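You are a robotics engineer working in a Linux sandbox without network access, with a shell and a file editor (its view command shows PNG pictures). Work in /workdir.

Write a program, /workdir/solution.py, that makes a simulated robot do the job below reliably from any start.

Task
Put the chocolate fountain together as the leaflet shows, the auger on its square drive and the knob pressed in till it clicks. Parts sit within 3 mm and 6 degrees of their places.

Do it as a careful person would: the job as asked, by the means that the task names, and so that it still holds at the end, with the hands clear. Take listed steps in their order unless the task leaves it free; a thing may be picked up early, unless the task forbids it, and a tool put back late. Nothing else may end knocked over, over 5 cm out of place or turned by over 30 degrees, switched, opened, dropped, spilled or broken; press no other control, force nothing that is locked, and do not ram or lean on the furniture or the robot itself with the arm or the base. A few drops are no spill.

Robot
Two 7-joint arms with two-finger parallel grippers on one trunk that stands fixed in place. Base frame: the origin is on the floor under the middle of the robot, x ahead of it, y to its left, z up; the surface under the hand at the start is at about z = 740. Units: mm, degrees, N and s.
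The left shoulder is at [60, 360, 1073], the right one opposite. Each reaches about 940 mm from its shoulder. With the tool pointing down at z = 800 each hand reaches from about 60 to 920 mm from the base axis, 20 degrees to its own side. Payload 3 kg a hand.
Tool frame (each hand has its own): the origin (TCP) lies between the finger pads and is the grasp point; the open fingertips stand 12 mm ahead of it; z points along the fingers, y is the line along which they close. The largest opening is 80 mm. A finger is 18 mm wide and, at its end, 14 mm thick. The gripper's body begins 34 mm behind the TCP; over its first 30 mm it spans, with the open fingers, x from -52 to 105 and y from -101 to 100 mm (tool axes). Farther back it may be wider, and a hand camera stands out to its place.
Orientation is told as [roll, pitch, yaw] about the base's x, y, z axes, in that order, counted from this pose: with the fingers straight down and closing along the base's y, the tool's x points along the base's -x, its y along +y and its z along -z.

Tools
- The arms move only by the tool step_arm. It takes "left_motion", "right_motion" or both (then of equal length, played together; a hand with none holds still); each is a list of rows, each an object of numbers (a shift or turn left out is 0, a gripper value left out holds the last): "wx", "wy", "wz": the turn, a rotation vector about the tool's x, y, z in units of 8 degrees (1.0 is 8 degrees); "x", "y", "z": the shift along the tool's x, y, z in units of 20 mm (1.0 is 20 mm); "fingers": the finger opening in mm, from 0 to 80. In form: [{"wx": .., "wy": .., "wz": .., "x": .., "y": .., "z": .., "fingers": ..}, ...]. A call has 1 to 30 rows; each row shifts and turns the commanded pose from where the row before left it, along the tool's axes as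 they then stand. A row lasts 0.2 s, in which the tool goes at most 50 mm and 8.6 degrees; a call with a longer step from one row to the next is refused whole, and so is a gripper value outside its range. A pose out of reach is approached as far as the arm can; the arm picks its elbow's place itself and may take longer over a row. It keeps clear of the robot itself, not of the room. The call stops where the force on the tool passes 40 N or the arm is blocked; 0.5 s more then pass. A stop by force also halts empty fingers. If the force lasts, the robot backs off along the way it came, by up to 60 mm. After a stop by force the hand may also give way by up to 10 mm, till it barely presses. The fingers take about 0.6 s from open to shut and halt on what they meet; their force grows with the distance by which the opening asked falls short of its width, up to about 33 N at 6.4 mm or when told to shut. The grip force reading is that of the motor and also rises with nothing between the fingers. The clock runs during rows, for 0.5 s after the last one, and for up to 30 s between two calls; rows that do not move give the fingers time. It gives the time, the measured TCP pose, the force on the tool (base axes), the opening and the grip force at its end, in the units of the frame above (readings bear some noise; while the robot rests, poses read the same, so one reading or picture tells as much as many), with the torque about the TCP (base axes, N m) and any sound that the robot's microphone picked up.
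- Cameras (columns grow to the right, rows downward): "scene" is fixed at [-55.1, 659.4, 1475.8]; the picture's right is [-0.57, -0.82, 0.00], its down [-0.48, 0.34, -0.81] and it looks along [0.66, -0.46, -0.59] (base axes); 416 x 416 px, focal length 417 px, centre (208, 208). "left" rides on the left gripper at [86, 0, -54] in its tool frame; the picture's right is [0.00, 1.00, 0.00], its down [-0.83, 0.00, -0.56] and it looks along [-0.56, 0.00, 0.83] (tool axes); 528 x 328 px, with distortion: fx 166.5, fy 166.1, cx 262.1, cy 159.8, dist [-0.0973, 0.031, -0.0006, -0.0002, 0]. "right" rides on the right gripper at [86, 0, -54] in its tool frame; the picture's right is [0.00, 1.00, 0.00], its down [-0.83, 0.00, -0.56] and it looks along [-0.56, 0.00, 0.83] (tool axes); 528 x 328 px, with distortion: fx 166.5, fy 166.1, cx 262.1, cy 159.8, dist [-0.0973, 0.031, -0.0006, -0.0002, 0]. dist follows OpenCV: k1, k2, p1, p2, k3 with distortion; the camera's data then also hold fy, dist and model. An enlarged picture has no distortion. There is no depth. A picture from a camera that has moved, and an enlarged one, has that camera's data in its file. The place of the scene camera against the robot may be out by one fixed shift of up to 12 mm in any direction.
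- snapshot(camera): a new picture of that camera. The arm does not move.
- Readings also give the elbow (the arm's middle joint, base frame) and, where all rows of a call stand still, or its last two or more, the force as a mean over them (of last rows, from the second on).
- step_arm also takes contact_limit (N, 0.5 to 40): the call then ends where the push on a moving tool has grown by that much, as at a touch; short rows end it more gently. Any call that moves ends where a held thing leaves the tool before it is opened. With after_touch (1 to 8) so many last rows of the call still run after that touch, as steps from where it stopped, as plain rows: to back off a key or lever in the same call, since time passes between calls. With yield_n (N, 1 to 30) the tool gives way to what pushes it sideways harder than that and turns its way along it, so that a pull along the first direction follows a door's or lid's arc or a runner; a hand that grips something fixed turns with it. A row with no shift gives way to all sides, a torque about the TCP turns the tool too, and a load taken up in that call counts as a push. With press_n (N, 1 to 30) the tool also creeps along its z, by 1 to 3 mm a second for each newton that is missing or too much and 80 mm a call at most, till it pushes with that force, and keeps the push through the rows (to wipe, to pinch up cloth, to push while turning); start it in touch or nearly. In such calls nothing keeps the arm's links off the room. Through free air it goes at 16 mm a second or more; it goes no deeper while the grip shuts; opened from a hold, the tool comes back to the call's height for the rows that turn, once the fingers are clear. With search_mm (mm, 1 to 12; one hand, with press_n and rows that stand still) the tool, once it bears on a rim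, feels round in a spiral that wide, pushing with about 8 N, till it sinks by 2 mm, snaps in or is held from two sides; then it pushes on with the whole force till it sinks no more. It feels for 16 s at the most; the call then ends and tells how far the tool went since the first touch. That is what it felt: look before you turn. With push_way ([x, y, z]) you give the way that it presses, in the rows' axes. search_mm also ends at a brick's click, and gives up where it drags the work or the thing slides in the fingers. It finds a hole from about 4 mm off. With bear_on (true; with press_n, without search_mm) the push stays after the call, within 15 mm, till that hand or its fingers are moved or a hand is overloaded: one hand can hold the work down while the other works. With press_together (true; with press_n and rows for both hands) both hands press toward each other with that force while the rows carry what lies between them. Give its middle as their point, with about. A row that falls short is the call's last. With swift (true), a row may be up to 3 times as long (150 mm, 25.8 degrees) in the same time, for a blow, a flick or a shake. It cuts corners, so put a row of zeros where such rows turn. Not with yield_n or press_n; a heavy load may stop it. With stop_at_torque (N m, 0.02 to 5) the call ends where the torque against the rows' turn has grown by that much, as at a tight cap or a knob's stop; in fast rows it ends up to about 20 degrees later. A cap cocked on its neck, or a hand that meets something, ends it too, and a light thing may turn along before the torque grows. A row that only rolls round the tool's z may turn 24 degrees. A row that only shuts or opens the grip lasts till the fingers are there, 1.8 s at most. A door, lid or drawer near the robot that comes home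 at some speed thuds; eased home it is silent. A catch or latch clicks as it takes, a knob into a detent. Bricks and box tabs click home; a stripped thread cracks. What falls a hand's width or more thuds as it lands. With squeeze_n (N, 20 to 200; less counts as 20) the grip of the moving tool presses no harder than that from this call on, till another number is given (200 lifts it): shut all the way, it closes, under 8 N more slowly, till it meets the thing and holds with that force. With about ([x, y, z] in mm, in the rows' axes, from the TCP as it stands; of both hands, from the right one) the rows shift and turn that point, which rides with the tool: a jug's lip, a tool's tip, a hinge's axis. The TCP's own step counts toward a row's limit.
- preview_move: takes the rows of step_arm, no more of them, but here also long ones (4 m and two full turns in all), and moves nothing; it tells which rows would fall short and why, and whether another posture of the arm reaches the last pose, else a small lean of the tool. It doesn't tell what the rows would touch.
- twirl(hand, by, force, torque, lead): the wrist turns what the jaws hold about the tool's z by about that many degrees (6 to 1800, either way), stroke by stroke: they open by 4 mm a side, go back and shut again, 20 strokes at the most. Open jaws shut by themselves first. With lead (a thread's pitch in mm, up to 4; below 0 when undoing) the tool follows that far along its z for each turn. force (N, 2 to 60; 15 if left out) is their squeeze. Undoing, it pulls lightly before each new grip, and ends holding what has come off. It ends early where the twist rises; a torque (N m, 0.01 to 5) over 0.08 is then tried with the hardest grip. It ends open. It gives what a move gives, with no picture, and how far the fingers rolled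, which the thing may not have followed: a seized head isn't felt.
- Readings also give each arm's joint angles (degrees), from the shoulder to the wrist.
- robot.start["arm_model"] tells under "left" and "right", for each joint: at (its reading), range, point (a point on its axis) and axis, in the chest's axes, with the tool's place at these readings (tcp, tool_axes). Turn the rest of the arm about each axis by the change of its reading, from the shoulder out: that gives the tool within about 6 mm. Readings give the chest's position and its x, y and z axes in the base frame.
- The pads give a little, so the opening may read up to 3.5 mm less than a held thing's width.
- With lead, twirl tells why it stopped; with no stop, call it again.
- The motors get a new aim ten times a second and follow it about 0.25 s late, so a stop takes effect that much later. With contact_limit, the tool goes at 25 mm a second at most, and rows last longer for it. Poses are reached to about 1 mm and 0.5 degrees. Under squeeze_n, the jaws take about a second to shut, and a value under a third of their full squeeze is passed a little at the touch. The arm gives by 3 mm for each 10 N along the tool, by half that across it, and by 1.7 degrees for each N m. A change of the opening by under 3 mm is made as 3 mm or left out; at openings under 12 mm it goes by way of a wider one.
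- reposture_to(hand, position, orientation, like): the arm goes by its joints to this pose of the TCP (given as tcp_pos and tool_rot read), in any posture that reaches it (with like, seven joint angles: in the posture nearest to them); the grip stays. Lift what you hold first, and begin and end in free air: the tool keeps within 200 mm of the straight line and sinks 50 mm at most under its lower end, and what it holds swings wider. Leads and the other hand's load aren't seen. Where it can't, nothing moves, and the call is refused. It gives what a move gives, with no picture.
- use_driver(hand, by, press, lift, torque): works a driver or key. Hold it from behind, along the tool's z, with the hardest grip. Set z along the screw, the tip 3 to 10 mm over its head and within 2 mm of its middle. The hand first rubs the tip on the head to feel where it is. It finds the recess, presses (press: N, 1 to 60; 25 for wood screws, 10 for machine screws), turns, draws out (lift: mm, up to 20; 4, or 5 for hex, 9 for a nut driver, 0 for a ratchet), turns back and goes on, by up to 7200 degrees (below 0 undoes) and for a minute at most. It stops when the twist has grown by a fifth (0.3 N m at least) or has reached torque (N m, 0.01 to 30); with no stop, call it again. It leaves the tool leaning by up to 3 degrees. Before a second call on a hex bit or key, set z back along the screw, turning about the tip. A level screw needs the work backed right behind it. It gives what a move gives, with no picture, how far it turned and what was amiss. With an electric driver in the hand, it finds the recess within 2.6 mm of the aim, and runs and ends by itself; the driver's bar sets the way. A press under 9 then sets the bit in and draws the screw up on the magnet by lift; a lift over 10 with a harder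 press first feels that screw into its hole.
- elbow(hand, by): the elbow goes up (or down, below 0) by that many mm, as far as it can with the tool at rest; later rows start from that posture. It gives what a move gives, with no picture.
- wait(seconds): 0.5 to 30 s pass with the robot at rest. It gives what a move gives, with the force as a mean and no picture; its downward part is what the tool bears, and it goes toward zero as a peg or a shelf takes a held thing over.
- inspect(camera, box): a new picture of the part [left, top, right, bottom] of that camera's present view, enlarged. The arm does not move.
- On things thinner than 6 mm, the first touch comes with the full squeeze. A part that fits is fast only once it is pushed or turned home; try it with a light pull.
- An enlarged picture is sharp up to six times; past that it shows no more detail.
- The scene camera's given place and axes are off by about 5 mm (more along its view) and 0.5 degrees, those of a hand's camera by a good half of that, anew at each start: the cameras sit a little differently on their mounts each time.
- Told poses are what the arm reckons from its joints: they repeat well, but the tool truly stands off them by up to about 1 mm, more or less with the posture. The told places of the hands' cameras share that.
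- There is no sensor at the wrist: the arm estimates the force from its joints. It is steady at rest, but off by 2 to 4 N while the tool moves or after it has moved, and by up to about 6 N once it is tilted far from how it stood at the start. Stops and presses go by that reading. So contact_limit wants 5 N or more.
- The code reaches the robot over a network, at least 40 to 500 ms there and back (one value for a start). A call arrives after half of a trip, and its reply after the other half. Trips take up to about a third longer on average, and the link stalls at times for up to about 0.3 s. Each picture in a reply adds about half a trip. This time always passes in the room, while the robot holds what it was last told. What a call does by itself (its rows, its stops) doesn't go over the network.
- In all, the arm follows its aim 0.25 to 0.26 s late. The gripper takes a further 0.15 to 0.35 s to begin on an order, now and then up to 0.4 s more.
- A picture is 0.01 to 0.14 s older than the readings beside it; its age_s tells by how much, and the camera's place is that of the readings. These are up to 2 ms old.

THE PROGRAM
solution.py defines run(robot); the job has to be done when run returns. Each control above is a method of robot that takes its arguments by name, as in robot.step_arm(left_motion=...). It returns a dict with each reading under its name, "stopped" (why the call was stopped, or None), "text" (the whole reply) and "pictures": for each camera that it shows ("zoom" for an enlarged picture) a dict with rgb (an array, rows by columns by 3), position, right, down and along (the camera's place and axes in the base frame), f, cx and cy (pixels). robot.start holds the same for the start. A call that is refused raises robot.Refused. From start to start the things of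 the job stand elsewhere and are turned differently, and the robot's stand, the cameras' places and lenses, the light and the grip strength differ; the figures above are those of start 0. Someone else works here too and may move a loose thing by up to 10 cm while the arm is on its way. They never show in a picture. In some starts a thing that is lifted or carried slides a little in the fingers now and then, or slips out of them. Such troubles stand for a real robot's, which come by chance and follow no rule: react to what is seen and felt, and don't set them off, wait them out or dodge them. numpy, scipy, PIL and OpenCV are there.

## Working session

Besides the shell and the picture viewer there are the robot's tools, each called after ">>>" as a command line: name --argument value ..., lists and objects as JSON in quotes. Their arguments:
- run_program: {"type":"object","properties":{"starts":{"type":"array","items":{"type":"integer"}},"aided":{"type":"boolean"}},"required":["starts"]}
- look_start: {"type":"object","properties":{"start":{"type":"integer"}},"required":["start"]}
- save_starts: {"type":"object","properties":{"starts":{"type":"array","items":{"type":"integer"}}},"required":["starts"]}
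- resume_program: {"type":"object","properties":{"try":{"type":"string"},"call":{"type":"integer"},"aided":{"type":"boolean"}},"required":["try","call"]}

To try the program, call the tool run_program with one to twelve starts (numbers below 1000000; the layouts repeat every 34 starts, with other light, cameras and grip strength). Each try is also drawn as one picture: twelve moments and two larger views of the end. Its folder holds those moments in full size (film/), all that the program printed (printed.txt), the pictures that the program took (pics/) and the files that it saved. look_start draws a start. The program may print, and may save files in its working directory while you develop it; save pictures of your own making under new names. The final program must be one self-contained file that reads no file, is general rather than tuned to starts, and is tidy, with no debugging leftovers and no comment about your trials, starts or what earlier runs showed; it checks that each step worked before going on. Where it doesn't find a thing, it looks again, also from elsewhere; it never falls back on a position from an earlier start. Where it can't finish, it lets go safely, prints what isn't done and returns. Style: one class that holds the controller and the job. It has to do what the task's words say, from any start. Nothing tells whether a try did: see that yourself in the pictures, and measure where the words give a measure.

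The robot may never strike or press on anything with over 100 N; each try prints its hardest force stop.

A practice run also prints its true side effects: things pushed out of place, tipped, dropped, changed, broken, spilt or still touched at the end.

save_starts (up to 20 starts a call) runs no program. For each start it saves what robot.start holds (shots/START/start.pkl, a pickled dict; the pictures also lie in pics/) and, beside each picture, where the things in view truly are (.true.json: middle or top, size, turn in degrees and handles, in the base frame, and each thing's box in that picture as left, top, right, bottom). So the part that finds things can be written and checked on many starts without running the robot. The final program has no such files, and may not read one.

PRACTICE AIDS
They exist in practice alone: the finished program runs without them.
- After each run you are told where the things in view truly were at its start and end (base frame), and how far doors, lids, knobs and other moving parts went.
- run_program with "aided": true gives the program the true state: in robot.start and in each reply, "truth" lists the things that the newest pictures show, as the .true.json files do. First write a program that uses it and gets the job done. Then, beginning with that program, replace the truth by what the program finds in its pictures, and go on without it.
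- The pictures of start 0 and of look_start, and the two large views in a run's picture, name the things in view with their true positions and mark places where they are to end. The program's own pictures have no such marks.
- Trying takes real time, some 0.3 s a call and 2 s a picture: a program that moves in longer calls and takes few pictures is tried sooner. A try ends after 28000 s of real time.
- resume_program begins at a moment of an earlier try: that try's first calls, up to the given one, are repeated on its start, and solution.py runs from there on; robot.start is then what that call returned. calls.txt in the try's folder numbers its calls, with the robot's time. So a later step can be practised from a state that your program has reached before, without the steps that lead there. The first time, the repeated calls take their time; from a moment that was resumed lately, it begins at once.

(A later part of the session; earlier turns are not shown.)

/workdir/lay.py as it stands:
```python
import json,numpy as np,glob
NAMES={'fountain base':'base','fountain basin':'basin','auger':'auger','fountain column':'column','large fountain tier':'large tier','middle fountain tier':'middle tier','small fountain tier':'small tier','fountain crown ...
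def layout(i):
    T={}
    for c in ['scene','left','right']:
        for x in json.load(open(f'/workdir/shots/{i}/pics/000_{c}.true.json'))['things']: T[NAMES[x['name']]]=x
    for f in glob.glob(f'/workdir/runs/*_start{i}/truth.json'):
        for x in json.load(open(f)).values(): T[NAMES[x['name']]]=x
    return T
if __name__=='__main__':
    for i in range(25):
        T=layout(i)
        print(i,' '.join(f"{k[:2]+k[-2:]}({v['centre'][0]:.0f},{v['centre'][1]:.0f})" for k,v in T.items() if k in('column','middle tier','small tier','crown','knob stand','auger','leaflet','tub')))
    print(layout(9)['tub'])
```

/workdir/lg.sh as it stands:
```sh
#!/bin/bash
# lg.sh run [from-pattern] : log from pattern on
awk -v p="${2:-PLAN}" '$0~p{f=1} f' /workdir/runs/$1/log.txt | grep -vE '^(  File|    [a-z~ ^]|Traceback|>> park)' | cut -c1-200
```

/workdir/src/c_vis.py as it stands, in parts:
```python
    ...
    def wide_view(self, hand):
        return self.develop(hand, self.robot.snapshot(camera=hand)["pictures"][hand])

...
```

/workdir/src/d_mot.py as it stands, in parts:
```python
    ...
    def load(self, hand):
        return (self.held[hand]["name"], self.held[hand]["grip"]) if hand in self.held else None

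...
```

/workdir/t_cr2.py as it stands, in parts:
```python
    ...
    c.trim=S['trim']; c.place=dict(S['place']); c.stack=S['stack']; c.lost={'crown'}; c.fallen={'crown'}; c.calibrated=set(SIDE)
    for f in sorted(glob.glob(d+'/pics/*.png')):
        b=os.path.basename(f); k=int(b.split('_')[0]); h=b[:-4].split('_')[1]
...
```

```bash
cd /workdir; ./lg.sh 029_start110 'knob slipped' | grep -v 'q0\.[0-4]' | head -70
```

```text
!! put the knob slipped out of the fingers
>> fit knob
   #318 t544 l n2 [ 653.6  127.1 1111. ] [ -0.4  -5.3 -16. ] F [-0.1 -1.4  0.3] w 79.8 J [13 11  9 99 -2 64  7] dE [3 7 0]  
  #320 seek knob l q0.85 [838.2  88.  751. ] lean 90.0 yaw -90.5 d [ 13.7 -23.8   0. ] truth d[-0.6  0.5  0. ] yaw -1.0 tilt 90 0.7s
  #323 seek knob l q0.52 [841.2 316.2 801. ] lean 90.0 yaw 77.7 d [24.7 26.4 -0. ] truth d[ -2.  190.1  50. ] yaw -1.0 tilt 90 0.8s
  #325 seek knob l q0.51 [812.4 267.2 831. ] lean 90.0 yaw -90.9 d [ 17.9 -16.6   0. ] truth d[-26.3 179.7  80. ] yaw -1.0 tilt 90 0.8s
>> survey
   #327 t554 r n11 [ 640.  -140.1 1049.9] [ 0.  11.8 -0.2] F [-0.2 -1.   0.4] w 80.1 J [-3 22 27 92 -6 79 25] dE [ 13 -36  -4]  
  #330 seek knob r q0.59 [808.4  40.6 751. ] lean 90.0 yaw -105.0 d [ 11.9 -22.9  -0. ] truth d[-25.5 -47.6  -0. ] yaw -1.0 tilt 90 0.9s
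   #336 t562 l n6 [ 640.2  139.1 1050.9] [-0.1 11.9  0.1] F [ 0.8 -1.5  1.1] w 79.8 J [13 21  8 92  2 79 20] dE [ 3 10  0]  
  #338 seek knob l q0.88 [838.7  87.7 751. ] lean 90.0 yaw -90.8 d [ 14.2 -24.   -0. ] truth d[-0.1  0.2 -0. ] yaw -1.0 tilt 90 0.8s
  #339 seek knob l q0.50 [749.2 -22.  751. ] lean 90.0 yaw 42.7 d [16.7 30.4 -0. ] truth d[-104.1 -142.2   -0. ] yaw -1.0 tilt 90 0.6s
  #340 seek knob l q0.53 [852.8 325.8 771. ] lean 90.0 yaw 105.5 d [16.3 28.1 -0. ] truth d[ 19. 200.  20.] yaw -1.0 tilt 90 0.6s
  #341 seek knob l q0.51 [817.7  90.6 771. ] lean 90.0 yaw -100.9 d [  7.2 -23.1  -0. ] truth d[-17.6   2.8  20. ] yaw -1.0 tilt 90 1.1s
  #344 seek knob l q0.50 [807.9 301.8 831. ] lean 90.0 yaw 90.4 d [19.4 30.1  0. ] truth d[-31.  175.3  80. ] yaw -1.0 tilt 90 0.6s
   #346 t574 r n7 [ 641.9 -399.6 1050.6] [ 0.  12.   0.5] F [0.9 0.  0.7] w 80.1 J [-19  15  17 101  -5  77  -1] dE [ -1 -18  -1]  
   #349 t578 l n7 [ 640.3  400.5 1050.6] [ 0.1 12.2  0. ] F [-1.  -2.   0.2] w 79.8 J [ -2  14  -2 101   0  77  -4] dE [ 1 -2  0]  
  #351 seek knob l q0.91 [838.6  87.9 751. ] lean 90.0 yaw -91.0 d [ 12.1 -36.6   0. ] truth d[-0.1  0.4  0. ] yaw -1.0 tilt 90 0.5s
  #352 seek knob l q0.54 [837.5 147.9 751. ] lean 90.0 yaw -44.0 d [ 23.  -28.6  -0. ] truth d[-15.5  54.5  -0. ] yaw -1.0 tilt 90 0.5s
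  #353 seek knob l q0.52 [749.  167.6 751. ] lean 90.0 yaw 176.6 d [  6.5 -12.9   0. ] truth d[-70.6  59.4   0. ] yaw -1.0 tilt 90 0.8s
  #354 seek knob l q0.59 [863.1 332.9 771. ] lean 90.0 yaw 78.5 d [24.6 10.4  0. ] truth d[ 20.2 206.8  20. ] yaw -1.0 tilt 90 0.8s
  #356 seek knob l q0.61 [834.5 299.6 801. ] lean 90.0 yaw -93.3 d [ 20.  -26.9   0. ] truth d[ -3.3 212.1  50. ] yaw -1.0 tilt 90 0.8s
  #359 seek knob l q0.52 [888.5 395.3 831. ] lean 90.0 yaw -2.2 d [26.  -5.1  0. ] truth d[ 30.  289.1  80. ] yaw -1.0 tilt 90 0.9s
   #360 t600 r n8 [ 339.9 -469.6 1080.8] [0.1 0.1 0. ] F [-1.3 -0.6  0.5] w 80.1 J [-26 -47   5 158   4  69 -25] dE [ 9 20 -1]  
   #361 t602 l n8 [834.3 318.6 871.3] [ -0.1 -11.8  -3.4] F [ 1.3 -1.5  0.6] w 79.8 J [ 2 48  1 79  0 41  0] dE [1 2 0]  
!! fit the knob isn't where it was
>> fit knob
   #363 t606 l n7 [ 833.8  318.6 1020.8] [ -0.1 -11.8  -3.4] F [ 0.2 -2.3 -0.1] w 79.8 J [ 2 38  1 74  0 56  0] dE [0 2 1]  
  #366 seek knob l q0.90 [838.5  87.4 751. ] lean 90.0 yaw -91.1 d [18.  -9.8 -0. ] truth d[-0.1 -0.1 -0. ] yaw -1.0 tilt 90 0.8s
  #367 seek knob l q0.70 [789.3 164.5 751. ] lean 90.0 yaw -3.7 d [ 44.8 -14.7   0. ] truth d[-69.2  58.8   0. ] yaw -1.0 tilt 90 0.8s
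  #368 seek knob l q0.53 [881.4 324.1 771. ] lean 90.0 yaw 73.8 d [38.9  4.9 -0. ] truth d[ 36.9 198.4  20. ] yaw -1.0 tilt 90 1.2s
  #369 seek knob l q0.54 [835.2 107.  771. ] lean 90.0 yaw -93.4 d [ 20.7 -34.2   0. ] truth d[-2.6 19.5 20. ] yaw -1.0 tilt 90 1.1s
  #370 seek knob l q0.54 [848.2 331.8 801. ] lean 90.0 yaw 88.8 d [19.7 14.5 -0. ] truth d[  8.8 205.3  50. ] yaw -1.0 tilt 90 1.7s
>> survey
   #374 t623 r n13 [ 680.5 -100.8 1048.7] [-0.3 12.1 -0.2] F [ 0.4 -1.   0.4] w 80.1 J [ -1  35  32  75 -12  86  30] dE [ 21 -47  -8]  
   #375 t624 r n0 [ 681.  -101.4 1049. ] [-0.2 12.  -0.2] ELBOW J [ 5 33 23 75 -8 85 27] dE [ 14 -34  -4] 
  #377 seek knob r q0.72 [840.8  86.6 751. ] lean 90.0 yaw -88.9 d [ 16.3 -25.5  -0. ] truth d[ 1.4 -0.9 -0. ] yaw -1.0 tilt 90 0.8s
  #378 seek knob r q0.53 [756.3 101.6 751. ] lean 90.0 yaw 176.2 d [-0.2 13.5  0. ] truth d[-63.2  -6.7   0. ] yaw -1.0 tilt 90 0.9s
  #381 seek knob r q0.50 [831.2 113.5 771. ] lean 90.0 yaw 80.1 d [20.7 13.5 -0. ] truth d[-11.1 -12.7  20. ] yaw -1.0 tilt 90 0.9s
   #384 t634 l n6 [ 679.9  179.3 1049.8] [ 0.1 11.7 -0.1] F [-0.9 -0.7 -0.3] w 79.8 J [12 26  4 84  1 81 16] dE [2 6 0]  
  #386 seek knob l q0.70 [747.3 -41.9 751. ] lean 90.0 yaw 35.5 d [22.8 26.4 -0. ] truth d[-107.6 -160.2   -0. ] yaw -1.0 tilt 90 0.5s
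  #388 seek knob l q0.78 [838.7  87.3 751. ] lean 90.0 yaw -88.6 d [ 16.2 -12.4  -0. ] truth d[-0.8 -0.2 -0. ] yaw -1.0 tilt 90 0.8s
  #391 seek knob l q0.70 [709.7 -55.7 771. ] lean 90.0 yaw -146.1 d [-4.8 -3.4  0. ] truth d[-113.1 -151.9   20. ] yaw -1.0 tilt 90 0.5s
  #393 seek knob l q0.51 [815.3 268.9 831. ] lean 90.0 yaw -90.4 d [ 18.8 -16.8  -0. ] truth d[-23.6 181.4  80. ] yaw -1.0 tilt 90 1.1s
   #395 t647 l n7 [ 679.5  440.9 1049.8] [ 0.1 12.   0.2] F [ 0.6 -2.   0.5] w 79.8 J [-4 22 -4 90  0 80 -7] dE [ 0 -6  0]  
  #398 seek knob l q0.67 [832.7 176.4 751. ] lean 90.0 yaw 88.9 d [18.2  3.7  0. ] truth d[-6.7 49.9  0. ] yaw -1.0 tilt 90 0.6s
  #399 seek knob l q0.60 [749.2 167.8 751. ] lean 90.0 yaw 176.8 d [  6.7 -10.9  -0. ] truth d[-70.3  59.7  -0. ] yaw -1.0 tilt 90 0.7s
  #402 seek knob l q0.50 [841.8 303.7 801. ] lean 90.0 yaw -77.4 d [ 23.3 -27.   -0. ] truth d[ -1.5 215.7  50. ] yaw -1.0 tilt 90 1.0s
  #404 seek knob l q0.52 [815.4 317.6 831. ] lean 90.0 yaw -90.2 d [ 18.9 -17.1  -0. ] truth d[-23.5 230.1  80. ] yaw -1.0 tilt 90 1.2s
   #406 t659 r n7 [ 679.8 -360.3 1049.3] [ 0.1 12.   0.1] F [ 0.8 -0.1 -0.2] w 80.1 J [-14  22  16  91  -5  80   3] dE [  0 -22  -1]  
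   #410 t664 l n5 [ 770.2  310.1 1090.3] [-0.2  0.1  0.2] F [-0.7 -1.   0.9] w 79.8 J [ 4 30  0 72  0 77  4] dE [0 0 0]  
  #412 seek knob l q0.56 [840.7  92.5 751. ] lean 90.0 yaw -90.5 d [ 18.2 -36.   -0. ] truth d[ 1.9  5.  -0. ] yaw -1.0 tilt 90 0.7s
  #413 seek knob l q0.62 [837.6  87.7 751. ] lean 90.0 yaw -96.5 d [ 17.1 -10.8  -0. ] truth d[ 0.8  0.  -0. ] yaw -1.0 tilt 90 0.7s
  #415 seek knob l q0.61 [835.3 104.6 771. ] lean 90.0 yaw -92.6 d [ 20.8 -31.9   0. ] truth d[-2.8 17.1 20. ] yaw -1.0 tilt 90 0.8s
  #416 seek knob l q0.54 [845.3 290.4 801. ] lean 90.0 yaw -91.4 d [ 16.8 -16.   -0. ] truth d[  6.8 202.9  50. ] yaw -1.0 tilt 90 1.1s
   #419 t674 r n5 [ 770.7 -230.1 1090. ] [ 0.   0.2 -0.2] F [-0.4 -0.7  1.4] w 80.1 J [ -1  34  17  68 -10  79  15] dE [  6 -25  -2]  
   #424 t680 l n6 [ 560.1  310.2 1049.9] [ 0.  12.  -0.1] F [-0.8 -1.6  1.8] w 79.8 J [  5   0   0 119   1  72   5] dE [ 0  0 -1]  
  #426 seek knob l q0.72 [839.7 153.7 751. ] lean 90.0 yaw -23.0 d [ 29.2 -23.   -0. ] truth d[-17.2  54.3  -0. ] yaw -1.0 tilt 90 0.5s
  #428 seek knob l q0.53 [827.3 290.3 801. ] lean 90.0 yaw -91.6 d [ 22.8 -28.4   0. ] truth d[-11.2 202.8  50. ] yaw -1.0 tilt 90 0.8s
   #432 t688 r n6 [ 559.8 -230.8 1049.7] [ 0. 12.  0.] F [ 2.   1.2 -0.8] w 80.1 J [ -6   3  20 117   2  72  13] dE [ 1 -5  0]  
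   #438 t696 l n8 [ 769.8   79.3 1090.3] [-0.2  0.  -0.1] F [ 1.1 -0.5  0.5] w 79.8 J [19 48  6 44 -4 88 23] dE [ 2  5 -1]  
  #440 seek knob l q0.76 [840.   87.5 751. ] lean 90.0 yaw -92.4 d [ 17.5 -22.4   0. ] truth d[ 1.9 -0.   0. ] yaw -1.0 tilt 90 0.9s
  #442 seek knob l q0.70 [733.3 -24.3 751. ] lean 90.0 yaw 29.5 d [44.8 -6.2 -0. ] truth d[-122.7 -140.9   -0. ] yaw -1.0 tilt 90 0.4s
  #445 seek knob l q0.51 [846.1 271.1 801. ] lean 90.0 yaw -90.7 d [ 17.6 -12.8  -0. ] truth d[  7.3 183.6  50. ] yaw -1.0 tilt 90 0.9s
   #447 t707 l n14 [ 339.5  469.8 1080.5] [ 0.2 -0.2 -0.2] F [ 0.2 -1.4  1.5] w 79.8 J [ -5 -49 -14 158 -12  70 -11] dE [-21  67  -6]  
   #448 t710 l n11 [ 739.5  541.4 1089.2] [0.1 0.4 0.3] F [-1.1 -1.1  0.4] w 79.8 J [ -3  30 -16  75   8  77 -19] dE [  6 -22  -2]  
  #450 seek knob l q0.78 [773.4 366.7 751. ] lean 90.0 yaw -0.7 d [ 44.9 -14.2  -0. ] truth d[-85.1 259.9  -0. ] yaw -1.0 tilt 90 0.7s
  #451 seek knob l q0.55 [756.9 367.2 751. ] lean 90.0 yaw 179.5 d [ -7.6 -13.6   0. ] truth d[-62.6 260.1   0. ] yaw -1.0 tilt 90 0.7s
  #458 seek knob l q0.53 [825.8 366.6 831. ] lean 90.0 yaw 89.0 d [17.3 11.7  0. ] truth d[-13.6 240.1  80. ] yaw -1.0 tilt 90 0.9s
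   #460 t723 r n8 [ 739.8 -458.4 1090.1] [0.1 0.1 0.2] F [ 0.1 -1.3  1.2] w 80.1 J [-18  25  12  81  -6  74  -5] dE [ -2 -17  -1]  
```

```bash
cd /workdir; ./lg.sh 029_start111 'PLAN large' | grep -v 'q0\.[0-3]' | head -60
```

```text
PLAN large tier left [485.4 -95.7 774.9  -0.   15.  -45. ] merit 49 gap 42 53
>> pick
   #153 t287 l n3 [484.4 -94.  839.9] [  0.   15.  -44.7] F [ 2.9 -1.2  0.1] w 71.0 J [ 28  40  22  96 -15  62  12] dE [40 38 -8]  
   #154 t289 l n4 [484.9 -96.3 804.9] [  0.   15.  -45.2] F [ 1.6 -1.7  1.1] w 71.0 J [ 29  44  21  95 -17  59  12] dE [42 40 -7]  
  #155 seek large tier l q0.79 [484.4 -94.4 740.4] lean 0.0 yaw 0.0 d [0.1 0.2 0.4] truth d[-0.6 -0.4  0.4] yaw -5.0 tilt 0 0.1s
   #156 t292 l n9 [485.3 -95.5 775.2] [  0.   15.  -45.2] F [ 1.5 -0.9  1.9] w 71.0 J [ 29  47  20  94 -18  57  12] dE [42 40 -8] {'contact_limit': 8} 
   #157 t294 l n3 [485.4 -95.5 775.3] [  0.1  15.  -45.2] F [ 1.5 -0.9  1.9] w 52.2 J [ 29  47  20  95 -18  57  12] dE [42 41 -8]  
   #158 t296 l n6 [485.  -95.  815.5] [  0.1  15.  -45.2] F [ 0.2 -0.4 -0.2] w 38.9 J [ 29  43  21  96 -16  60  11] dE [41 39 -8]  STOP stopped in row 6 (the held thing left the tool; the commanded p
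   #159 t298 l n3 [484.9 -94.9 815.6] [  0.1  15.  -45.2] F [ 0.7 -0.6 -0.2] w 64.0 J [ 29  43  21  96 -16  60  11] dE [40 39 -8]  
   #160 t300 l n4 [485.  -94.9 860.7] [  0.1  15.  -45.2] F [ 0.7 -0.8  0. ] w 64.0 J [ 28  38  22  96 -15  64  11] dE [39 37 -6]  
   #161 t302 l n3 [485.  -95.  860.6] [  0.1  15.  -45.2] F [ 0.6 -0.7  0. ] w 79.9 J [ 28  38  22  96 -15  64  11] dE [39 37 -7]  
!! pick the large tier slipped out of the fingers
>> fit large tier
   #162 t304 l n8 [ 484.4  -94.5 1020.5] [  0.1  15.  -45.2] F [ 1.5 -1.  -0.4] w 79.9 J [ 26  27  25  90 -10  81   8] dE [30 27 -4]  
  #164 seek large tier l q0.90 [484.5 -95.6 738. ] lean 0.7 yaw 0.0 d [ 0.5  0.5 -2. ] truth d[ 0.4 -1.5 -2. ] yaw -6.0 tilt 0 0.5s
  #164 seek large tier l q0.90 [484.5 -95.6 738.2] lean 0.7 yaw 0.0 d [-0.   0.   0.2] truth d[ 0.3 -1.5 -1.8] yaw -6.0 tilt 0 0.1s
  #164 seek middle tier l q0.46 [485.8 -96.3 733.1] lean 1.6 yaw -0.0 d [ 1.2 -0.6 -4.9] truth d[-292.7  -62.2   -6.9] yaw 5.0 tilt 0 0.1s
>> survey
   #165 t313 l n6 [485.1 -96.2 837.8] [  0.1   0.2 -44.9] F [ 1.4 -0.1  0.6] w 79.9 J [ 28  34  20 110 -18  39  14] dE [38 37 -6]  
!! fit the large tier isn't where it was
>> fit large tier
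   #167 t316 l n9 [ 484.2  -95.8 1020.1] [  0.1   0.1 -44.9] F [ 1.3 -0.9 -1.2] w 79.9 J [ 24  17  25 106  -8  59   8] dE [24 22 -3]  
  #169 seek large tier l q0.88 [ 447.5 -155.3  737.5] lean 1.1 yaw 0.0 d [-0.5 -1.1 -2.5] truth d[-0.5 -2.  -2.5] yaw -6.0 tilt 0 0.5s
  #169 seek large tier l q0.89 [ 447.6 -155.6  737.2] lean 1.3 yaw 0.0 d [ 0.1 -0.2 -0.3] truth d[-0.5 -2.2 -2.9] yaw -6.0 tilt 0 0.2s
  #169 seek middle tier l q0.48 [ 447.9 -157.9  732.3] lean 2.0 yaw 0.0 d [ 0.3 -2.6 -5.2] truth d[-330.2 -123.4   -7.7] yaw 5.0 tilt 0 0.2s
>> survey
   #170 t325 l n6 [ 447.3 -154.4  837.8] [  0.1  -0.2 -60.1] F [ 0.6 -0.6  1. ] w 79.9 J [ 32  37  23 105 -21  42   6] dE [49 38 -7]  
  #171 seek large tier l q0.83 [ 447.6 -153.8  740.6] lean 0.5 yaw 0.0 d [0.1 1.2 0.6] truth d[-0.3 -0.8  0.6] yaw -6.0 tilt 0 0.1s
PLAN large tier left [ 447.7 -153.8  773.     0.     0.   -60. ] merit 49 gap 41 53
>> pick
   #172 t327 l n3 [ 447.4 -154.4  838. ] [  0.1  -0.2 -60.1] F [ 0.7 -0.7  1. ] w 71.0 J [ 32  37  23 105 -21  42   6] dE [48 38 -7]  
   #173 t329 l n4 [ 447.7 -154.1  803. ] [ -0.2   0.3 -60.2] F [ 0.8  0.3 -0.1] w 71.0 J [ 33  41  21 104 -22  39   6] dE [50 39 -8]  
  #174 seek large tier l q0.87 [ 447.6 -153.7  740.5] lean 0.2 yaw 0.0 d [-0.1  0.1  0.5] truth d[-0.3 -0.7  0.5] yaw -6.0 tilt 0 0.2s
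   #175 t332 l n9 [ 447.9 -155.   772.5] [  0.1  -0.2 -60.1] F [-0.1 -1.3  0. ] w 71.0 J [ 33  45  21 103 -25  37   8] dE [ 53  42 -10] {'contact_limit': 8} 
   #176 t334 l n2 [ 447.6 -153.7  772.6] [  0.1  -0.2 -60.1] F [ 1.3 -1.   1.1] w 71.0 J [ 33  45  21 103 -25  36   8] dE [ 53  43 -10]  
   #177 t336 l n3 [ 447.6 -153.6  772.3] [  0.1  -0.2 -59.8] F [ 1.7 -0.8  0.9] w 51.4 J [ 33  45  21 103 -25  36   9] dE [ 53  43 -10]  
   #178 t338 l n6 [ 447.8 -153.3  812.3] [  0.1  -0.1 -59.8] F [ 0.6 -0.8 -3.7] w 51.4 J [ 32  40  23 105 -23  40   8] dE [51 41 -9]  
>> put left
  #179 seek large tier l q0.78 [ 447.4 -154.   780.5] lean 0.4 yaw 0.0 d [-0.5 -0.6  0.5] truth d[-0.5  0.   0.5] yaw -6.0 tilt 0 0.3s
   #180 t342 l n8 [ 448.  -152.  1016.1] [  0.1  -0.1 -59.8] F [ 0.1  0.4 -0.7] w 51.4 J [ 26  22  30 101 -12  60   1] dE [36 26 -4]  
   #181 t345 l n8 [ 530.7   23.  1013.7] [  0.3  -0.2 -30.1] F [ 0.7 -1.7 -2.2] w 51.4 J [ 15   9  22 116  -4  55   9] dE [10 13  0]  
  #182 seek column l q0.91 [500.7 127.7 794.4] lean 0.0 yaw 60.1 d [-1.  -0.7  1.4] truth d[-0.3 -0.3  0.4] yaw -29.0 tilt 0 0.4s
   #183 t348 l n4 [ 516.4   75.6 1059.6] [ -0.3   0.1 -30.1] F [ 0.7 -2.2 -1.8] w 51.4 J [ 12  -1  20 121   1  60   1] dE [ 0 -1 -1]  
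   #184 t350 l n4 [ 500.   128.6 1016. ] [  0.6  -0.4 -29.7] F [ 2.6 -1.3 -1.1] w 51.4 J [ 10  -5  18 133   1  51  -3] dE [-4 -7  0]  
  #185 seek large tier l q0.74 [500.1 128.5 976.6] lean 0.6 yaw 30.1 d [-0.2  0.5 -7.6] truth d[-1.  -0.6  0.6] yaw 26.0 tilt 1 0.5s
   #186 t352 l n2 [ 501.4  127.9 1008.4] [  0.1  -0.4 -29.7] F [ 1.1 -0.2  0.9] w 51.4 J [ 10  -4  18 133   2  50  -3] dE [-3 -6  0]  
   #187 t353 l n2 [ 501.2  128.3 1007.4] [  0.1  -0.4 -29.7] F [ 2.1 -1.3 -1.3] w 51.4 J [ 10  -4  18 134   2  50  -3] dE [-3 -6  0]  
   #188 t359 l n25 [501.5 128.6 937.9] [  0.1  -0.4 -29.7] F [ 1.3 -1.2  1.6] w 51.4 J [ 10   3  18 137  -2  40  -1] dE [2 5 0] {'contact_limit': 7} 
LOW large tier slide 64 height 64.1 True
   #189 t361 l n3 [501.5 128.6 938. ] [  0.1  -0.4 -29.7] F [ 1.2 -1.2  2.4] w 63.3 J [ 10   3  18 137  -2  40  -1] dE [ 2  5 -1]  
   #190 t363 l n4 [501.5 128.2 983. ] [  0.1  -0.4 -29.7] F [ 2.3 -0.9 -1.4] w 63.3 J [ 10  -2  18 135   1  46  -2] dE [-1 -3 -1]  
   #191 t365 l n3 [501.5 128.2 982.9] [  0.1  -0.4 -29.7] F [ 2.4 -0.9 -1.4] w 79.9 J [ 10  -2  18 135   1  46  -2] dE [-1 -3  0]  
>> check left large tier
   #193 t368 l n8 [500.4 127.3 971.4] [ -0.2   0.2 -77.8] F [ 1.  -1.6 -0.7] w 79.9 J [ 11   0  17 135   0  46 -50] dE [-1 -1  0]  
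  #194 seek basin l q0.73 [501.2 126.9 789.9] lean 0.0 yaw -30.0 d [ 0.5 -0.8 -0.4] truth d[-0.8 -1.1 -0.1] yaw 67.0 tilt 0 0.3s
   #196 t374 l n16 [500.9 127.7 971.8] [-0.1  0.  22.3] F [ 1.4 -0.3 -0.1] w 79.9 J [ 11  -1  17 135   0  45  50] dE [-1 -1  0]  
  #197 seek basin l q0.65 [501.6 127.5 790.7] lean 0.0 yaw -30.0 d [0.4 0.6 0.8] truth d[-0.4 -0.5  0.7] yaw 67.0 tilt 0 0.3s
   #199 t382 l n24 [500.5 127.9 972.1] [   0.2    0.  -137.9] F [ 1.6 -1.4  0. ] w 79.9 J [  12   -1   16  136    0   45 -110] dE [ 0 -2  0]  
  #200 seek basin l q0.70 [501.2 127.1 790.1] lean 0.0 yaw -30.0 d [-0.4 -0.4 -0.6] truth d[-0.8 -0.9  0.1] yaw 67.0 tilt 0 0.2s
!! check the large tier isn't seen to sit home
```

```bash
cd /workdir; ./lg.sh 029_start115 'PLAN small' | grep -v 'q0\.[0-3]' | head -50
```

```text
PLAN small tier right [ 602.1 -444.4  774.9   -0.    15.   -15. ] merit 48 gap 42 41
>> pick
   #202 t320 r n3 [ 601.6 -444.1  840.9] [ -0.3  15.1 -15. ] F [ 1.1 -0.5 -0.4] w 58.6 J [-17  27   8 115  -3  53   8] dE [ -3 -18   0]  
   #203 t321 r n4 [ 602.4 -444.7  805. ] [  0.   14.7 -14.9] F [ 0.   0.3 -0.2] w 58.6 J [-17  31   8 115  -4  48   8] dE [ -3 -20  -1]  
  #204 seek small tier r q0.85 [ 601.1 -443.9  740.5] lean 0.0 yaw 0.0 d [0.5 0.1 0.5] truth d[0.1 0.1 0.5] yaw 153.0 tilt 0 0.1s
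   #205 t324 r n9 [ 603.2 -443.8  775.1] [  0.3  15.1 -14.8] F [ 0.8  0.6 -0.7] w 58.6 J [-18  36   9 114  -5  46   9] dE [ -4 -25  -1] {'contact_limit': 8} 
   #206 t326 r n3 [ 603.4 -443.6  775.3] [  0.3  15.1 -15.2] F [ 0.6  1.2 -0.3] w 39.4 J [-18  36   9 114  -5  46   9] dE [ -4 -25  -1]  
   #207 t328 r n6 [ 602.7 -443.8  814.8] [  0.3  15.1 -15.2] F [-0.7 -0.6 -3.8] w 39.4 J [-18  30   9 115  -4  50   8] dE [ -4 -23  -1]  
>> put right
  #208 seek small tier r q0.75 [ 600.1 -443.5  780.2] lean 0.4 yaw 0.1 d [-0.5 -0.4  0.7] truth d[-0.8 -0.5  0.2] yaw 153.0 tilt 0 0.3s
   #209 t332 r n8 [ 603.1 -443.4 1018.7] [  0.   15.2 -14.8] F [ 1.  -0.9 -1. ] w 39.4 J [-19  12  10 109   0  75   6] dE [ -2 -10   0]  
   #210 t334 r n12 [ 623.5 -269.7 1016.8] [-0.1 14.9 10.9] F [ 0.2 -0.4 -1.1] w 0.0 J [ -8  16  18 104  -5  76   2] dE [  4 -21  -1]  STOP stopped in row 7 ( the held thing left the tool; the commande
   #211 t336 r n3 [ 623.4 -269.7 1016.8] [ 0.  14.8 10.9] F [ 1.3  0.8 -1.2] w 51.7 J [ -8  16  18 104  -5  76   2] dE [  4 -22  -1]  
   #212 t337 r n4 [ 623.2 -269.8 1061.4] [ 0.  14.8 10.9] F [ 0.3  0.5 -2.3] w 51.7 J [ -8  14  18 100  -4  82   1] dE [  4 -19   0]  
   #213 t339 r n3 [ 623.2 -269.8 1061.3] [ 0.  14.8 10.9] F [ 0.3  0.5 -2.3] w 79.7 J [ -8  14  18 100  -4  82   1] dE [  4 -19   0]  
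!! put the small tier slipped out of the fingers
>> fit small tier
   #214 t340 r n2 [ 623.2 -269.8 1061.3] [ 0.  14.8 10.9] F [ 0.3  0.6 -2.3] w 79.7 J [ -8  14  18 100  -4  82   1] dE [  4 -19   0]  
  #216 seek small tier r q0.50 [ 601.7 -303.2  736.9] lean 17.8 yaw 0.7 d [ 5.7 -2.2 -3.1] truth d[ 2.6  1.4 -3.9] yaw 22.0 tilt 180 0.6s
  #216 seek small tier r q0.52 [ 601.8 -303.2  736.4] lean 17.3 yaw 0.6 d [ 0.1  0.  -0.5] truth d[ 2.7  1.3 -4.3] yaw 22.0 tilt 180 0.1s
  #218 seek small tier r q0.49 [ 595.7 -301.1  760. ] lean 18.0 yaw 0.3 d [ 3.7 -2.1 -0. ] truth d[-3.   4.2 19.2] yaw 22.0 tilt 180 0.7s
  #222 seek small tier r q0.41 [ 592.5 -295.6  818.8] lean 18.6 yaw 0.6 d [ 8.5  1.4 -1.2] truth d[-6.5  9.6 77.9] yaw 22.0 tilt 180 0.7s
>> survey
   #224 t352 l n12 [ 599.8  100.2 1050. ] [ 0.2 12.1  0. ] F [ 1.1 -0.3 -1.3] w 79.4 J [ 9 17 18 98  0 77 26] dE [ 9 19 -1]  
   #234 t362 r n4 [ 600.1 -179.8 1050.2] [ 0.  12.1  0.1] F [ 1.   0.1 -1.3] w 79.7 J [ -2  12  21 105   0  75  19] dE [  6 -19   0]  
  #236 seek small tier r q0.43 [ 602.9 -309.6  737.6] lean 29.9 yaw 1.9 d [  8.9 -11.8  -2.4] truth d[ 3.6 -0.8 -4.6] yaw 22.0 tilt 180 0.6s
  #240 seek small tier r q0.44 [ 594.2 -286.1  792.6] lean 32.8 yaw 0.4 d [10.2 -6.4  2.6] truth d[-7.1 21.8 50.1] yaw 22.0 tilt 180 0.7s
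   #244 t372 r n7 [ 599.3 -440.6 1050.4] [-0.2 11.9 -0.2] F [ 0.2  0.7 -0.6] w 79.7 J [-16   8   9 110  -3  74  -6] dE [-1 -5  0]  
  #246 seek small tier r q0.45 [ 601.6 -292.7  735.7] lean 19.6 yaw -0.3 d [ 9.6 14.7 -4.3] truth d[ 3.1  5.3 -5.3] yaw 22.0 tilt 180 0.6s
  #248 seek small tier r q0.49 [ 596.7 -299.7  757.1] lean 18.0 yaw 0.1 d [ 8.7 15.7 -2.9] truth d[-1.4 -1.6 16.3] yaw 22.0 tilt 180 0.6s
  #252 seek small tier r q0.45 [ 580.7 -337.3  824.5] lean 13.6 yaw 0.1 d [ 4.7 -3.9  4.5] truth d[-14.2 -39.1  84. ] yaw 22.0 tilt 180 0.5s
   #254 t381 l n7 [ 599.6  360.8 1048.6] [-0.2 12.  -0.2] F [-0.3 -0.8 -1.2] w 79.4 J [ -6   7   7 111  -1  74   0] dE [0 4 0]  
   #264 t390 r n5 [ 689.8 -309.9 1090.5] [0. 0. 0.] F [ 0.1 -0.3 -1.4] w 79.7 J [-8 14 14 97 -4 69  7] dE [  1 -13   0]  
  #266 seek small tier r q0.60 [ 593.7 -300.9  748. ] lean 1.0 yaw -0.0 d [-0.3  0.7  8. ] truth d[-1.2  0.8  8. ] yaw 22.0 tilt 180 0.5s
  #266 seek small tier r q0.61 [ 593.7 -300.9  748.3] lean 0.9 yaw -0.0 d [0.  0.  0.3] truth d[-1.2  0.8  8.3] yaw 22.0 tilt 180 0.1s
  #268 seek small tier r q0.54 [ 595.2 -300.5  760.1] lean 12.8 yaw -0.3 d [-2.8  1.2  0.1] truth d[ 3.1 -0.5 19.7] yaw 22.0 tilt 180 0.4s
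  #268 seek small tier r q0.55 [ 595.2 -300.5  760.1] lean 12.8 yaw -0.3 d [0.  0.  0.1] truth d[ 3.1 -0.4 19.7] yaw 22.0 tilt 180 0.1s
  #270 seek small tier r q0.40 [ 596.4 -308.1  782.2] lean 16.3 yaw 0.3 d [ 0.4 -6.5 -7.8] truth d[ 4.3 -2.7 41.5] yaw 22.0 tilt 180 0.5s
  #272 seek small tier r q0.40 [ 599.4 -297.7  817. ] lean 9.4 yaw -0.0 d [ 5.4  3.9 -3. ] truth d[ 1.9  4.8 76.8] yaw 22.0 tilt 180 0.4s
   #274 t402 l n8 [ 339.4  469.1 1079.2] [-0.1  0.2  0. ] F [-0.4 -0.2 -1.3] w 79.4 J [-15 -47  -6 158  -4  69 -17] dE [-10  26  -1]  
   #275 t404 r n7 [ 595.2 -301.5  848.4] [ 1.1 15.3  0.5] F [ 0.  -0.1 -1.2] w 79.7 J [ -9  26  15 118  -5  53   8] dE [  3 -32  -2]  
!! fit the small tier isn't where it was
>> fit small tier
   #277 t407 r n8 [ 594.7 -300.8 1020.5] [ 1.1 15.3  0.5] F [ 0.2  0.1 -2.2] w 79.7 J [-10  10  16 111   0  74   6] dE [  1 -13   0]  
  #279 seek small tier r q0.45 [ 604.2 -302.5  736.9] lean 23.7 yaw 0.0 d [14.2 -0.4 -3.1] truth d[ 2.7 -0.5 -4.4] yaw 22.0 tilt 180 0.6s
  #281 seek small tier r q0.52 [ 595.1 -300.8  761.7] lean 13.9 yaw -0.0 d [7.1 1.3 1.7] truth d[-3.7  0.9 21.2] yaw 22.0 tilt 180 0.6s
  #281 seek small tier r q0.51 [ 595.6 -300.7  759.7] lean 13.6 yaw -0.0 d [ 0.5  0.2 -2. ] truth d[-3.1  0.7 19.2] yaw 22.0 tilt 180 0.1s
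  #283 seek small tier r q0.41 [ 593.2 -300.7  790.3] lean 17.9 yaw -0.4 d [11.2 -0.5  0.3] truth d[-5.5 -1.8 49.5] yaw 22.0 tilt 180 0.6s
>> survey
   #287 t417 l n11 [ 640.7  140.3 1051. ] [ 0.2 11.7  0.2] F [ 0.1 -1.3 -1.5] w 79.4 J [ 4 21 18 92 -2 79 23] dE [ 8 23 -1]  
```

```bash
cd /workdir; cat slips.py; python3 slips.py 029; python3 ov.py runs/029_start110 3 0.9 320 338 351 366 356 367; cp /tmp/m.png /tmp/m110.png; cat t_refit.py; cat off.py
```

```text
import glob,re,sys,numpy as np
for d in sorted(sum([glob.glob('runs/'+p+'*/log.txt') for p in sys.argv[1].split(',')],[])):
    L=open(d).read().split('\n'); out=[]; held=None
    for l in L:
        m=re.match(r'PLAN (.*?) (left|right)',l)
        if m: name=m[1]; held=None; P=None
        m=re.match(r'   #(\d+) t(\d+) (\w) n(\d+) \[(.*?)\] \[(.*?)\] F.* w ([\d.]+)',l)
        if m:
            p=np.array(m[5].split(),float); t=int(m[2])
            if held is not None and m[3]==held['h']: held['d']+=np.linalg.norm(p-held['p']); held['p']=p; held['t1']=t
            last=(p,t,m[3],float(m[7]))
            if held is None and 'name' in dir() and P is not None and m[4]=='3' and float(m[7])<P-5: held=dict(p=p,p0=p,d=0,t0=t,t1=t,h=m[3])
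            P=float(m[7])
        m=re.match(r'  #\d+ seek (.*?) [lr] q.* d \[(.*?)\] truth',l)
        if m and held and m[1]==name:
            dd=np.array(m[2].split(),float)
            if np.linalg.norm(dd)>3: out.append(f"slid {name[:3]} {dd} at {held['d']:.0f}mm")
        if l.startswith('!!') and 'slipped' in l and held: out.append(f"OUT {name[:3]} {held['d']:.0f}mm {held['t1']-held['t0']}s h{held['p'][2]-held['p0'][2]:.0f}"); held=None
        if l.startswith(('LOW','>> check')): held=None
    if out: print(d[5:-8],'; '.join(out))
029_start108 slid kno [ -7.7 -38.6  -0. ] at 369mm; slid kno [-13.3 -36.9  -0. ] at 375mm
029_start109 slid cro [-0.1 -0.1 -6.6] at 565mm; OUT kno 383mm 23s h133
029_start110 OUT sma 85mm 7s h84; slid cro [ 0.5  0.2 -6.5] at 548mm; OUT kno 589mm 17s h354
029_start111 OUT col 86mm 7s h86; OUT lar 86mm 8s h85; slid lar [-0.2  0.5 -7.6] at 579mm
029_start112 slid kno [-37.8  -5.    0. ] at 419mm
029_start113 slid kno [-39.2   6.4   0. ] at 453mm
029_start114 slid col [ -2.2   0.9 -18.3] at 40mm; slid col [ 1.1 -3.5 -0.2] at 818mm; OUT sma 629mm 13s h314; slid kno [-24.6  31.9   0. ] at 1210mm; slid kno [-18.9  34.4   0. ] at 1210mm
029_start115 OUT aug 86mm 6s h86; OUT sma 463mm 13s h286
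029_start116 slid sma [ 0.5  0.7 -3.7] at 607mm; OUT cro 80mm 6s h80; slid kno [ 8.7 36.6 -0. ] at 357mm; slid kno [16.2 35.6 -0. ] at 364mm
029_start117 slid aug [ 1.  -1.6 -3.9] at 407mm; slid kno [-0.1 -3.4 -1.6] at 664mm
029_start118 OUT sma 393mm 11s h288; slid kno [-38.6  15.1   0. ] at 372mm; slid kno [-38.8   3.8   0. ] at 383mm
029_start119 slid kno [-19.   31.1   0. ] at 1629mm; slid kno [-26.5  29.1   0. ] at 1629mm
# refit logged measurements of given names with the present source; print error to truth
from ov import *
import sys
def entries(pattern,names):
    for d in sorted(glob.glob(pattern)):
        if not os.path.exists(d+'/log.pkl'): continue
        for e in logviews(d)['log']:
            if e['name'] in names and e['truth'] and e['file']: yield d,e
def refit(c,e):
    v=restore(c,e); F,q=c.seek(e['name'],v,e['frames'],e['reach'],e['freedom'],**e['k']); return v,F,q
if __name__=='__main__':
    c=ctl(0)
    E=[(d,e) for d,e in entries('runs/016*',['large tier','middle tier','small tier']) if np.linalg.norm(middle_of(e['name'],e['frames'][len(e['frames'])//2])-e['truth']['centre'])<14]
    res={}
    for var in ('old','walls','walls+foot','walls+foot+rim','walls+rim'):
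        for n,(b,r) in {'large tier':(23,68),'middle tier':(20,56),'small tier':(17,44)}.items():
            s=tier_shape(b,r); col=b+3.5; s['rings']=[(b,32,DARK_IN),(col,32,ANY)]; s['walls']=[]
            if 'walls' in var: s['walls']=[(col,19,32,ANY)]
            if 'foot' in var: s['rings'].append((col,19,ANY))
            if 'rim' in var: s['rings'].append((r,0.5,ANY))
            SHAPES[n]=s
        for d,e in E:
            v,F,q=refit(c,e); err=middle_of(e['name'],F)-e['truth']['centre']
            res.setdefault((d[-6:],e['n'],e['name'][:3],'H' if e['held'] else ('C' if F[2,3]>800 else 'T'),round(Rotation.from_matrix((v['tool']@DOWN)[:3,:3]).as_euler('xyz',degrees=True)[1])),[]).append(f"q{q:.2f} {np.hypot(*err[:2]):4.1f} {err[2]:4.1f} l{lean(F):3.1f}")
    for k,v in res.items(): print(*k,'|',' | '.join(v))
import numpy as np,cv2,json,glob,pickle,types,time,os
np.set_printoptions(suppress=True,linewidth=170,precision=2)
src=''.join(open(f).read() for f in sorted(glob.glob('/workdir/src/*.py')))
exec(compile(src,'src','exec'))
from lay import layout
def loadpic(f):
    p=json.load(open(f[:-4]+'.json')); p={k:(np.array(v,float) if isinstance(v,list) else v) for k,v in p.items()}
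    p['rgb']=cv2.imread(f)[:,:,::-1].copy(); return p
def ctl(i=0):
    return Fountain(types.SimpleNamespace(start=pickle.load(open(f'/workdir/shots/{i}/start.pkl','rb'))))
def mkview(c,f,hand,opening=80):
    v=c.develop(hand,loadpic(f)); v['tool']=v['told']@np.linalg.inv(c.mount[hand]); v['opening']=opening; return v
def overlay(c,name,frame,v,scale=2,gain=1):
    im=cv2.resize(np.clip(v['rgb'][:,:,::-1]*float(gain),0,255).astype(np.uint8),None,fx=scale,fy=scale,interpolation=cv2.INTER_CUBIC)
    for u in (c.edges(name,frame,v)[1]+.5)*scale-.5: cv2.circle(im,(int(round(u[0])),int(round(u[1]))),1,(0,255,0),-1)
    return im
```

View /tmp/m110.png

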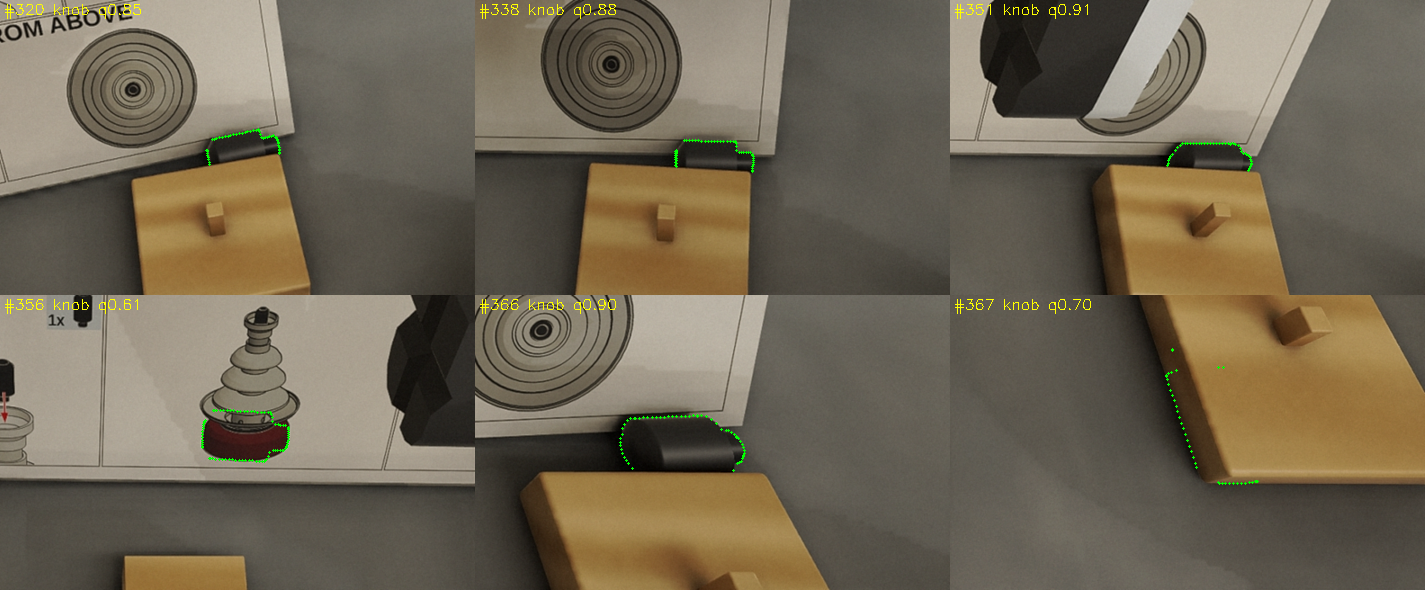

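```bash
cd /workdir; cat > pic.py <<'E'
# pic.py rundir cols scale call#... : the pictures taken at these calls
import sys,glob,cv2,numpy as np,re
d=sys.argv[1]; cols=int(sys.argv[2]); sc=float(sys.argv[3])
calls=[l.split() for l in open(d+'/calls.txt')]
takes=[int(c[0]) for c in calls if c[-1] in('inspect','snapshot')]
files=[f for f in sorted(glob.glob(d+'/pics/*.png'),key=lambda f:int(re.search(r'(\d+)_',f.split('/')[-1])[1])) if not f.split('/')[-1].startswith('000')]
print(len(takes),len(files))
ims=[]
for n in map(int,sys.argv[4:]):
    im=cv2.imread(files[takes.index(n)]); im=np.clip(im*max(1,100/im.mean()),0,255).astype(np.uint8)[::-1,::-1]
    im=cv2.resize(im,(int(528*sc),int(328*sc))); cv2.putText(im,f'#{n}',(3,14),0,.5,(0,255,255)); ims.append(im)
while len(ims)%cols: ims.append(ims[0]*0)
cv2.imwrite('/tmp/m.png',np.vstack([np.hstack(ims[i:i+cols]) for i in range(0,len(ims),cols)]))
E
python3 pic.py runs/029_start111 3 0.9 185 192 194 195 198 201; cp /tmp/m.png /tmp/m111.png; python3 pic.py runs/029_start115 3 0.9 216 236 266 276 279 246; cp /tmp/m.png /tmp/m115.png; python3 - <<'E'
import pickle
for s,n in (('111','large tier'),('115','small tier')):
    print(pickle.load(open(f'/workdir/runs/029_start{s}/log.pkl','rb'))['truth'][n])
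E
grep -E '^ *#(188|189|190|191) ' runs/029_start111/replies.txt | cut -c1-500
```

```text
829 829
968 968
{'name': 'large fountain tier', 'centre': [501.0, 128.0, 880.0], 'size': [136.0, 136.0, 32.0], 'yaw': 26.0, 'tilt': 10, 'foot_top_z': [851.0, 908.0], 'n': 1084}
{'name': 'small fountain tier', 'centre': [595.0, -302.0, 756.0], 'size': [88.0, 88.0, 32.0], 'yaw': 22.0, 'tilt': 180, 'foot_top_z': [740.0, 772.0], 'n': 1224}
#188 ['stopped', 'text', 'clock', 'chest position', 'chest axes', 'truth', 'pictures']clock: 359.2 left joints allow a turn about the tool's z of: [210.0, -120.0]
#189 ['stopped', 'text', 'clock', 'chest position', 'chest axes', 'truth', 'pictures']clock: 361.3 left joints allow a turn about the tool's z of: [210.0, -120.0]
#190 ['stopped', 'text', 'clock', 'chest position', 'chest axes', 'truth', 'pictures']clock: 363.0 left joints allow a turn about the tool's z of: [200.0, -120.0]
#191 ['stopped', 'text', 'clock', 'chest position', 'chest axes', 'truth', 'pictures']clock: 364.9 left joints allow a turn about the tool's z of: [200.0, -120.0]
```

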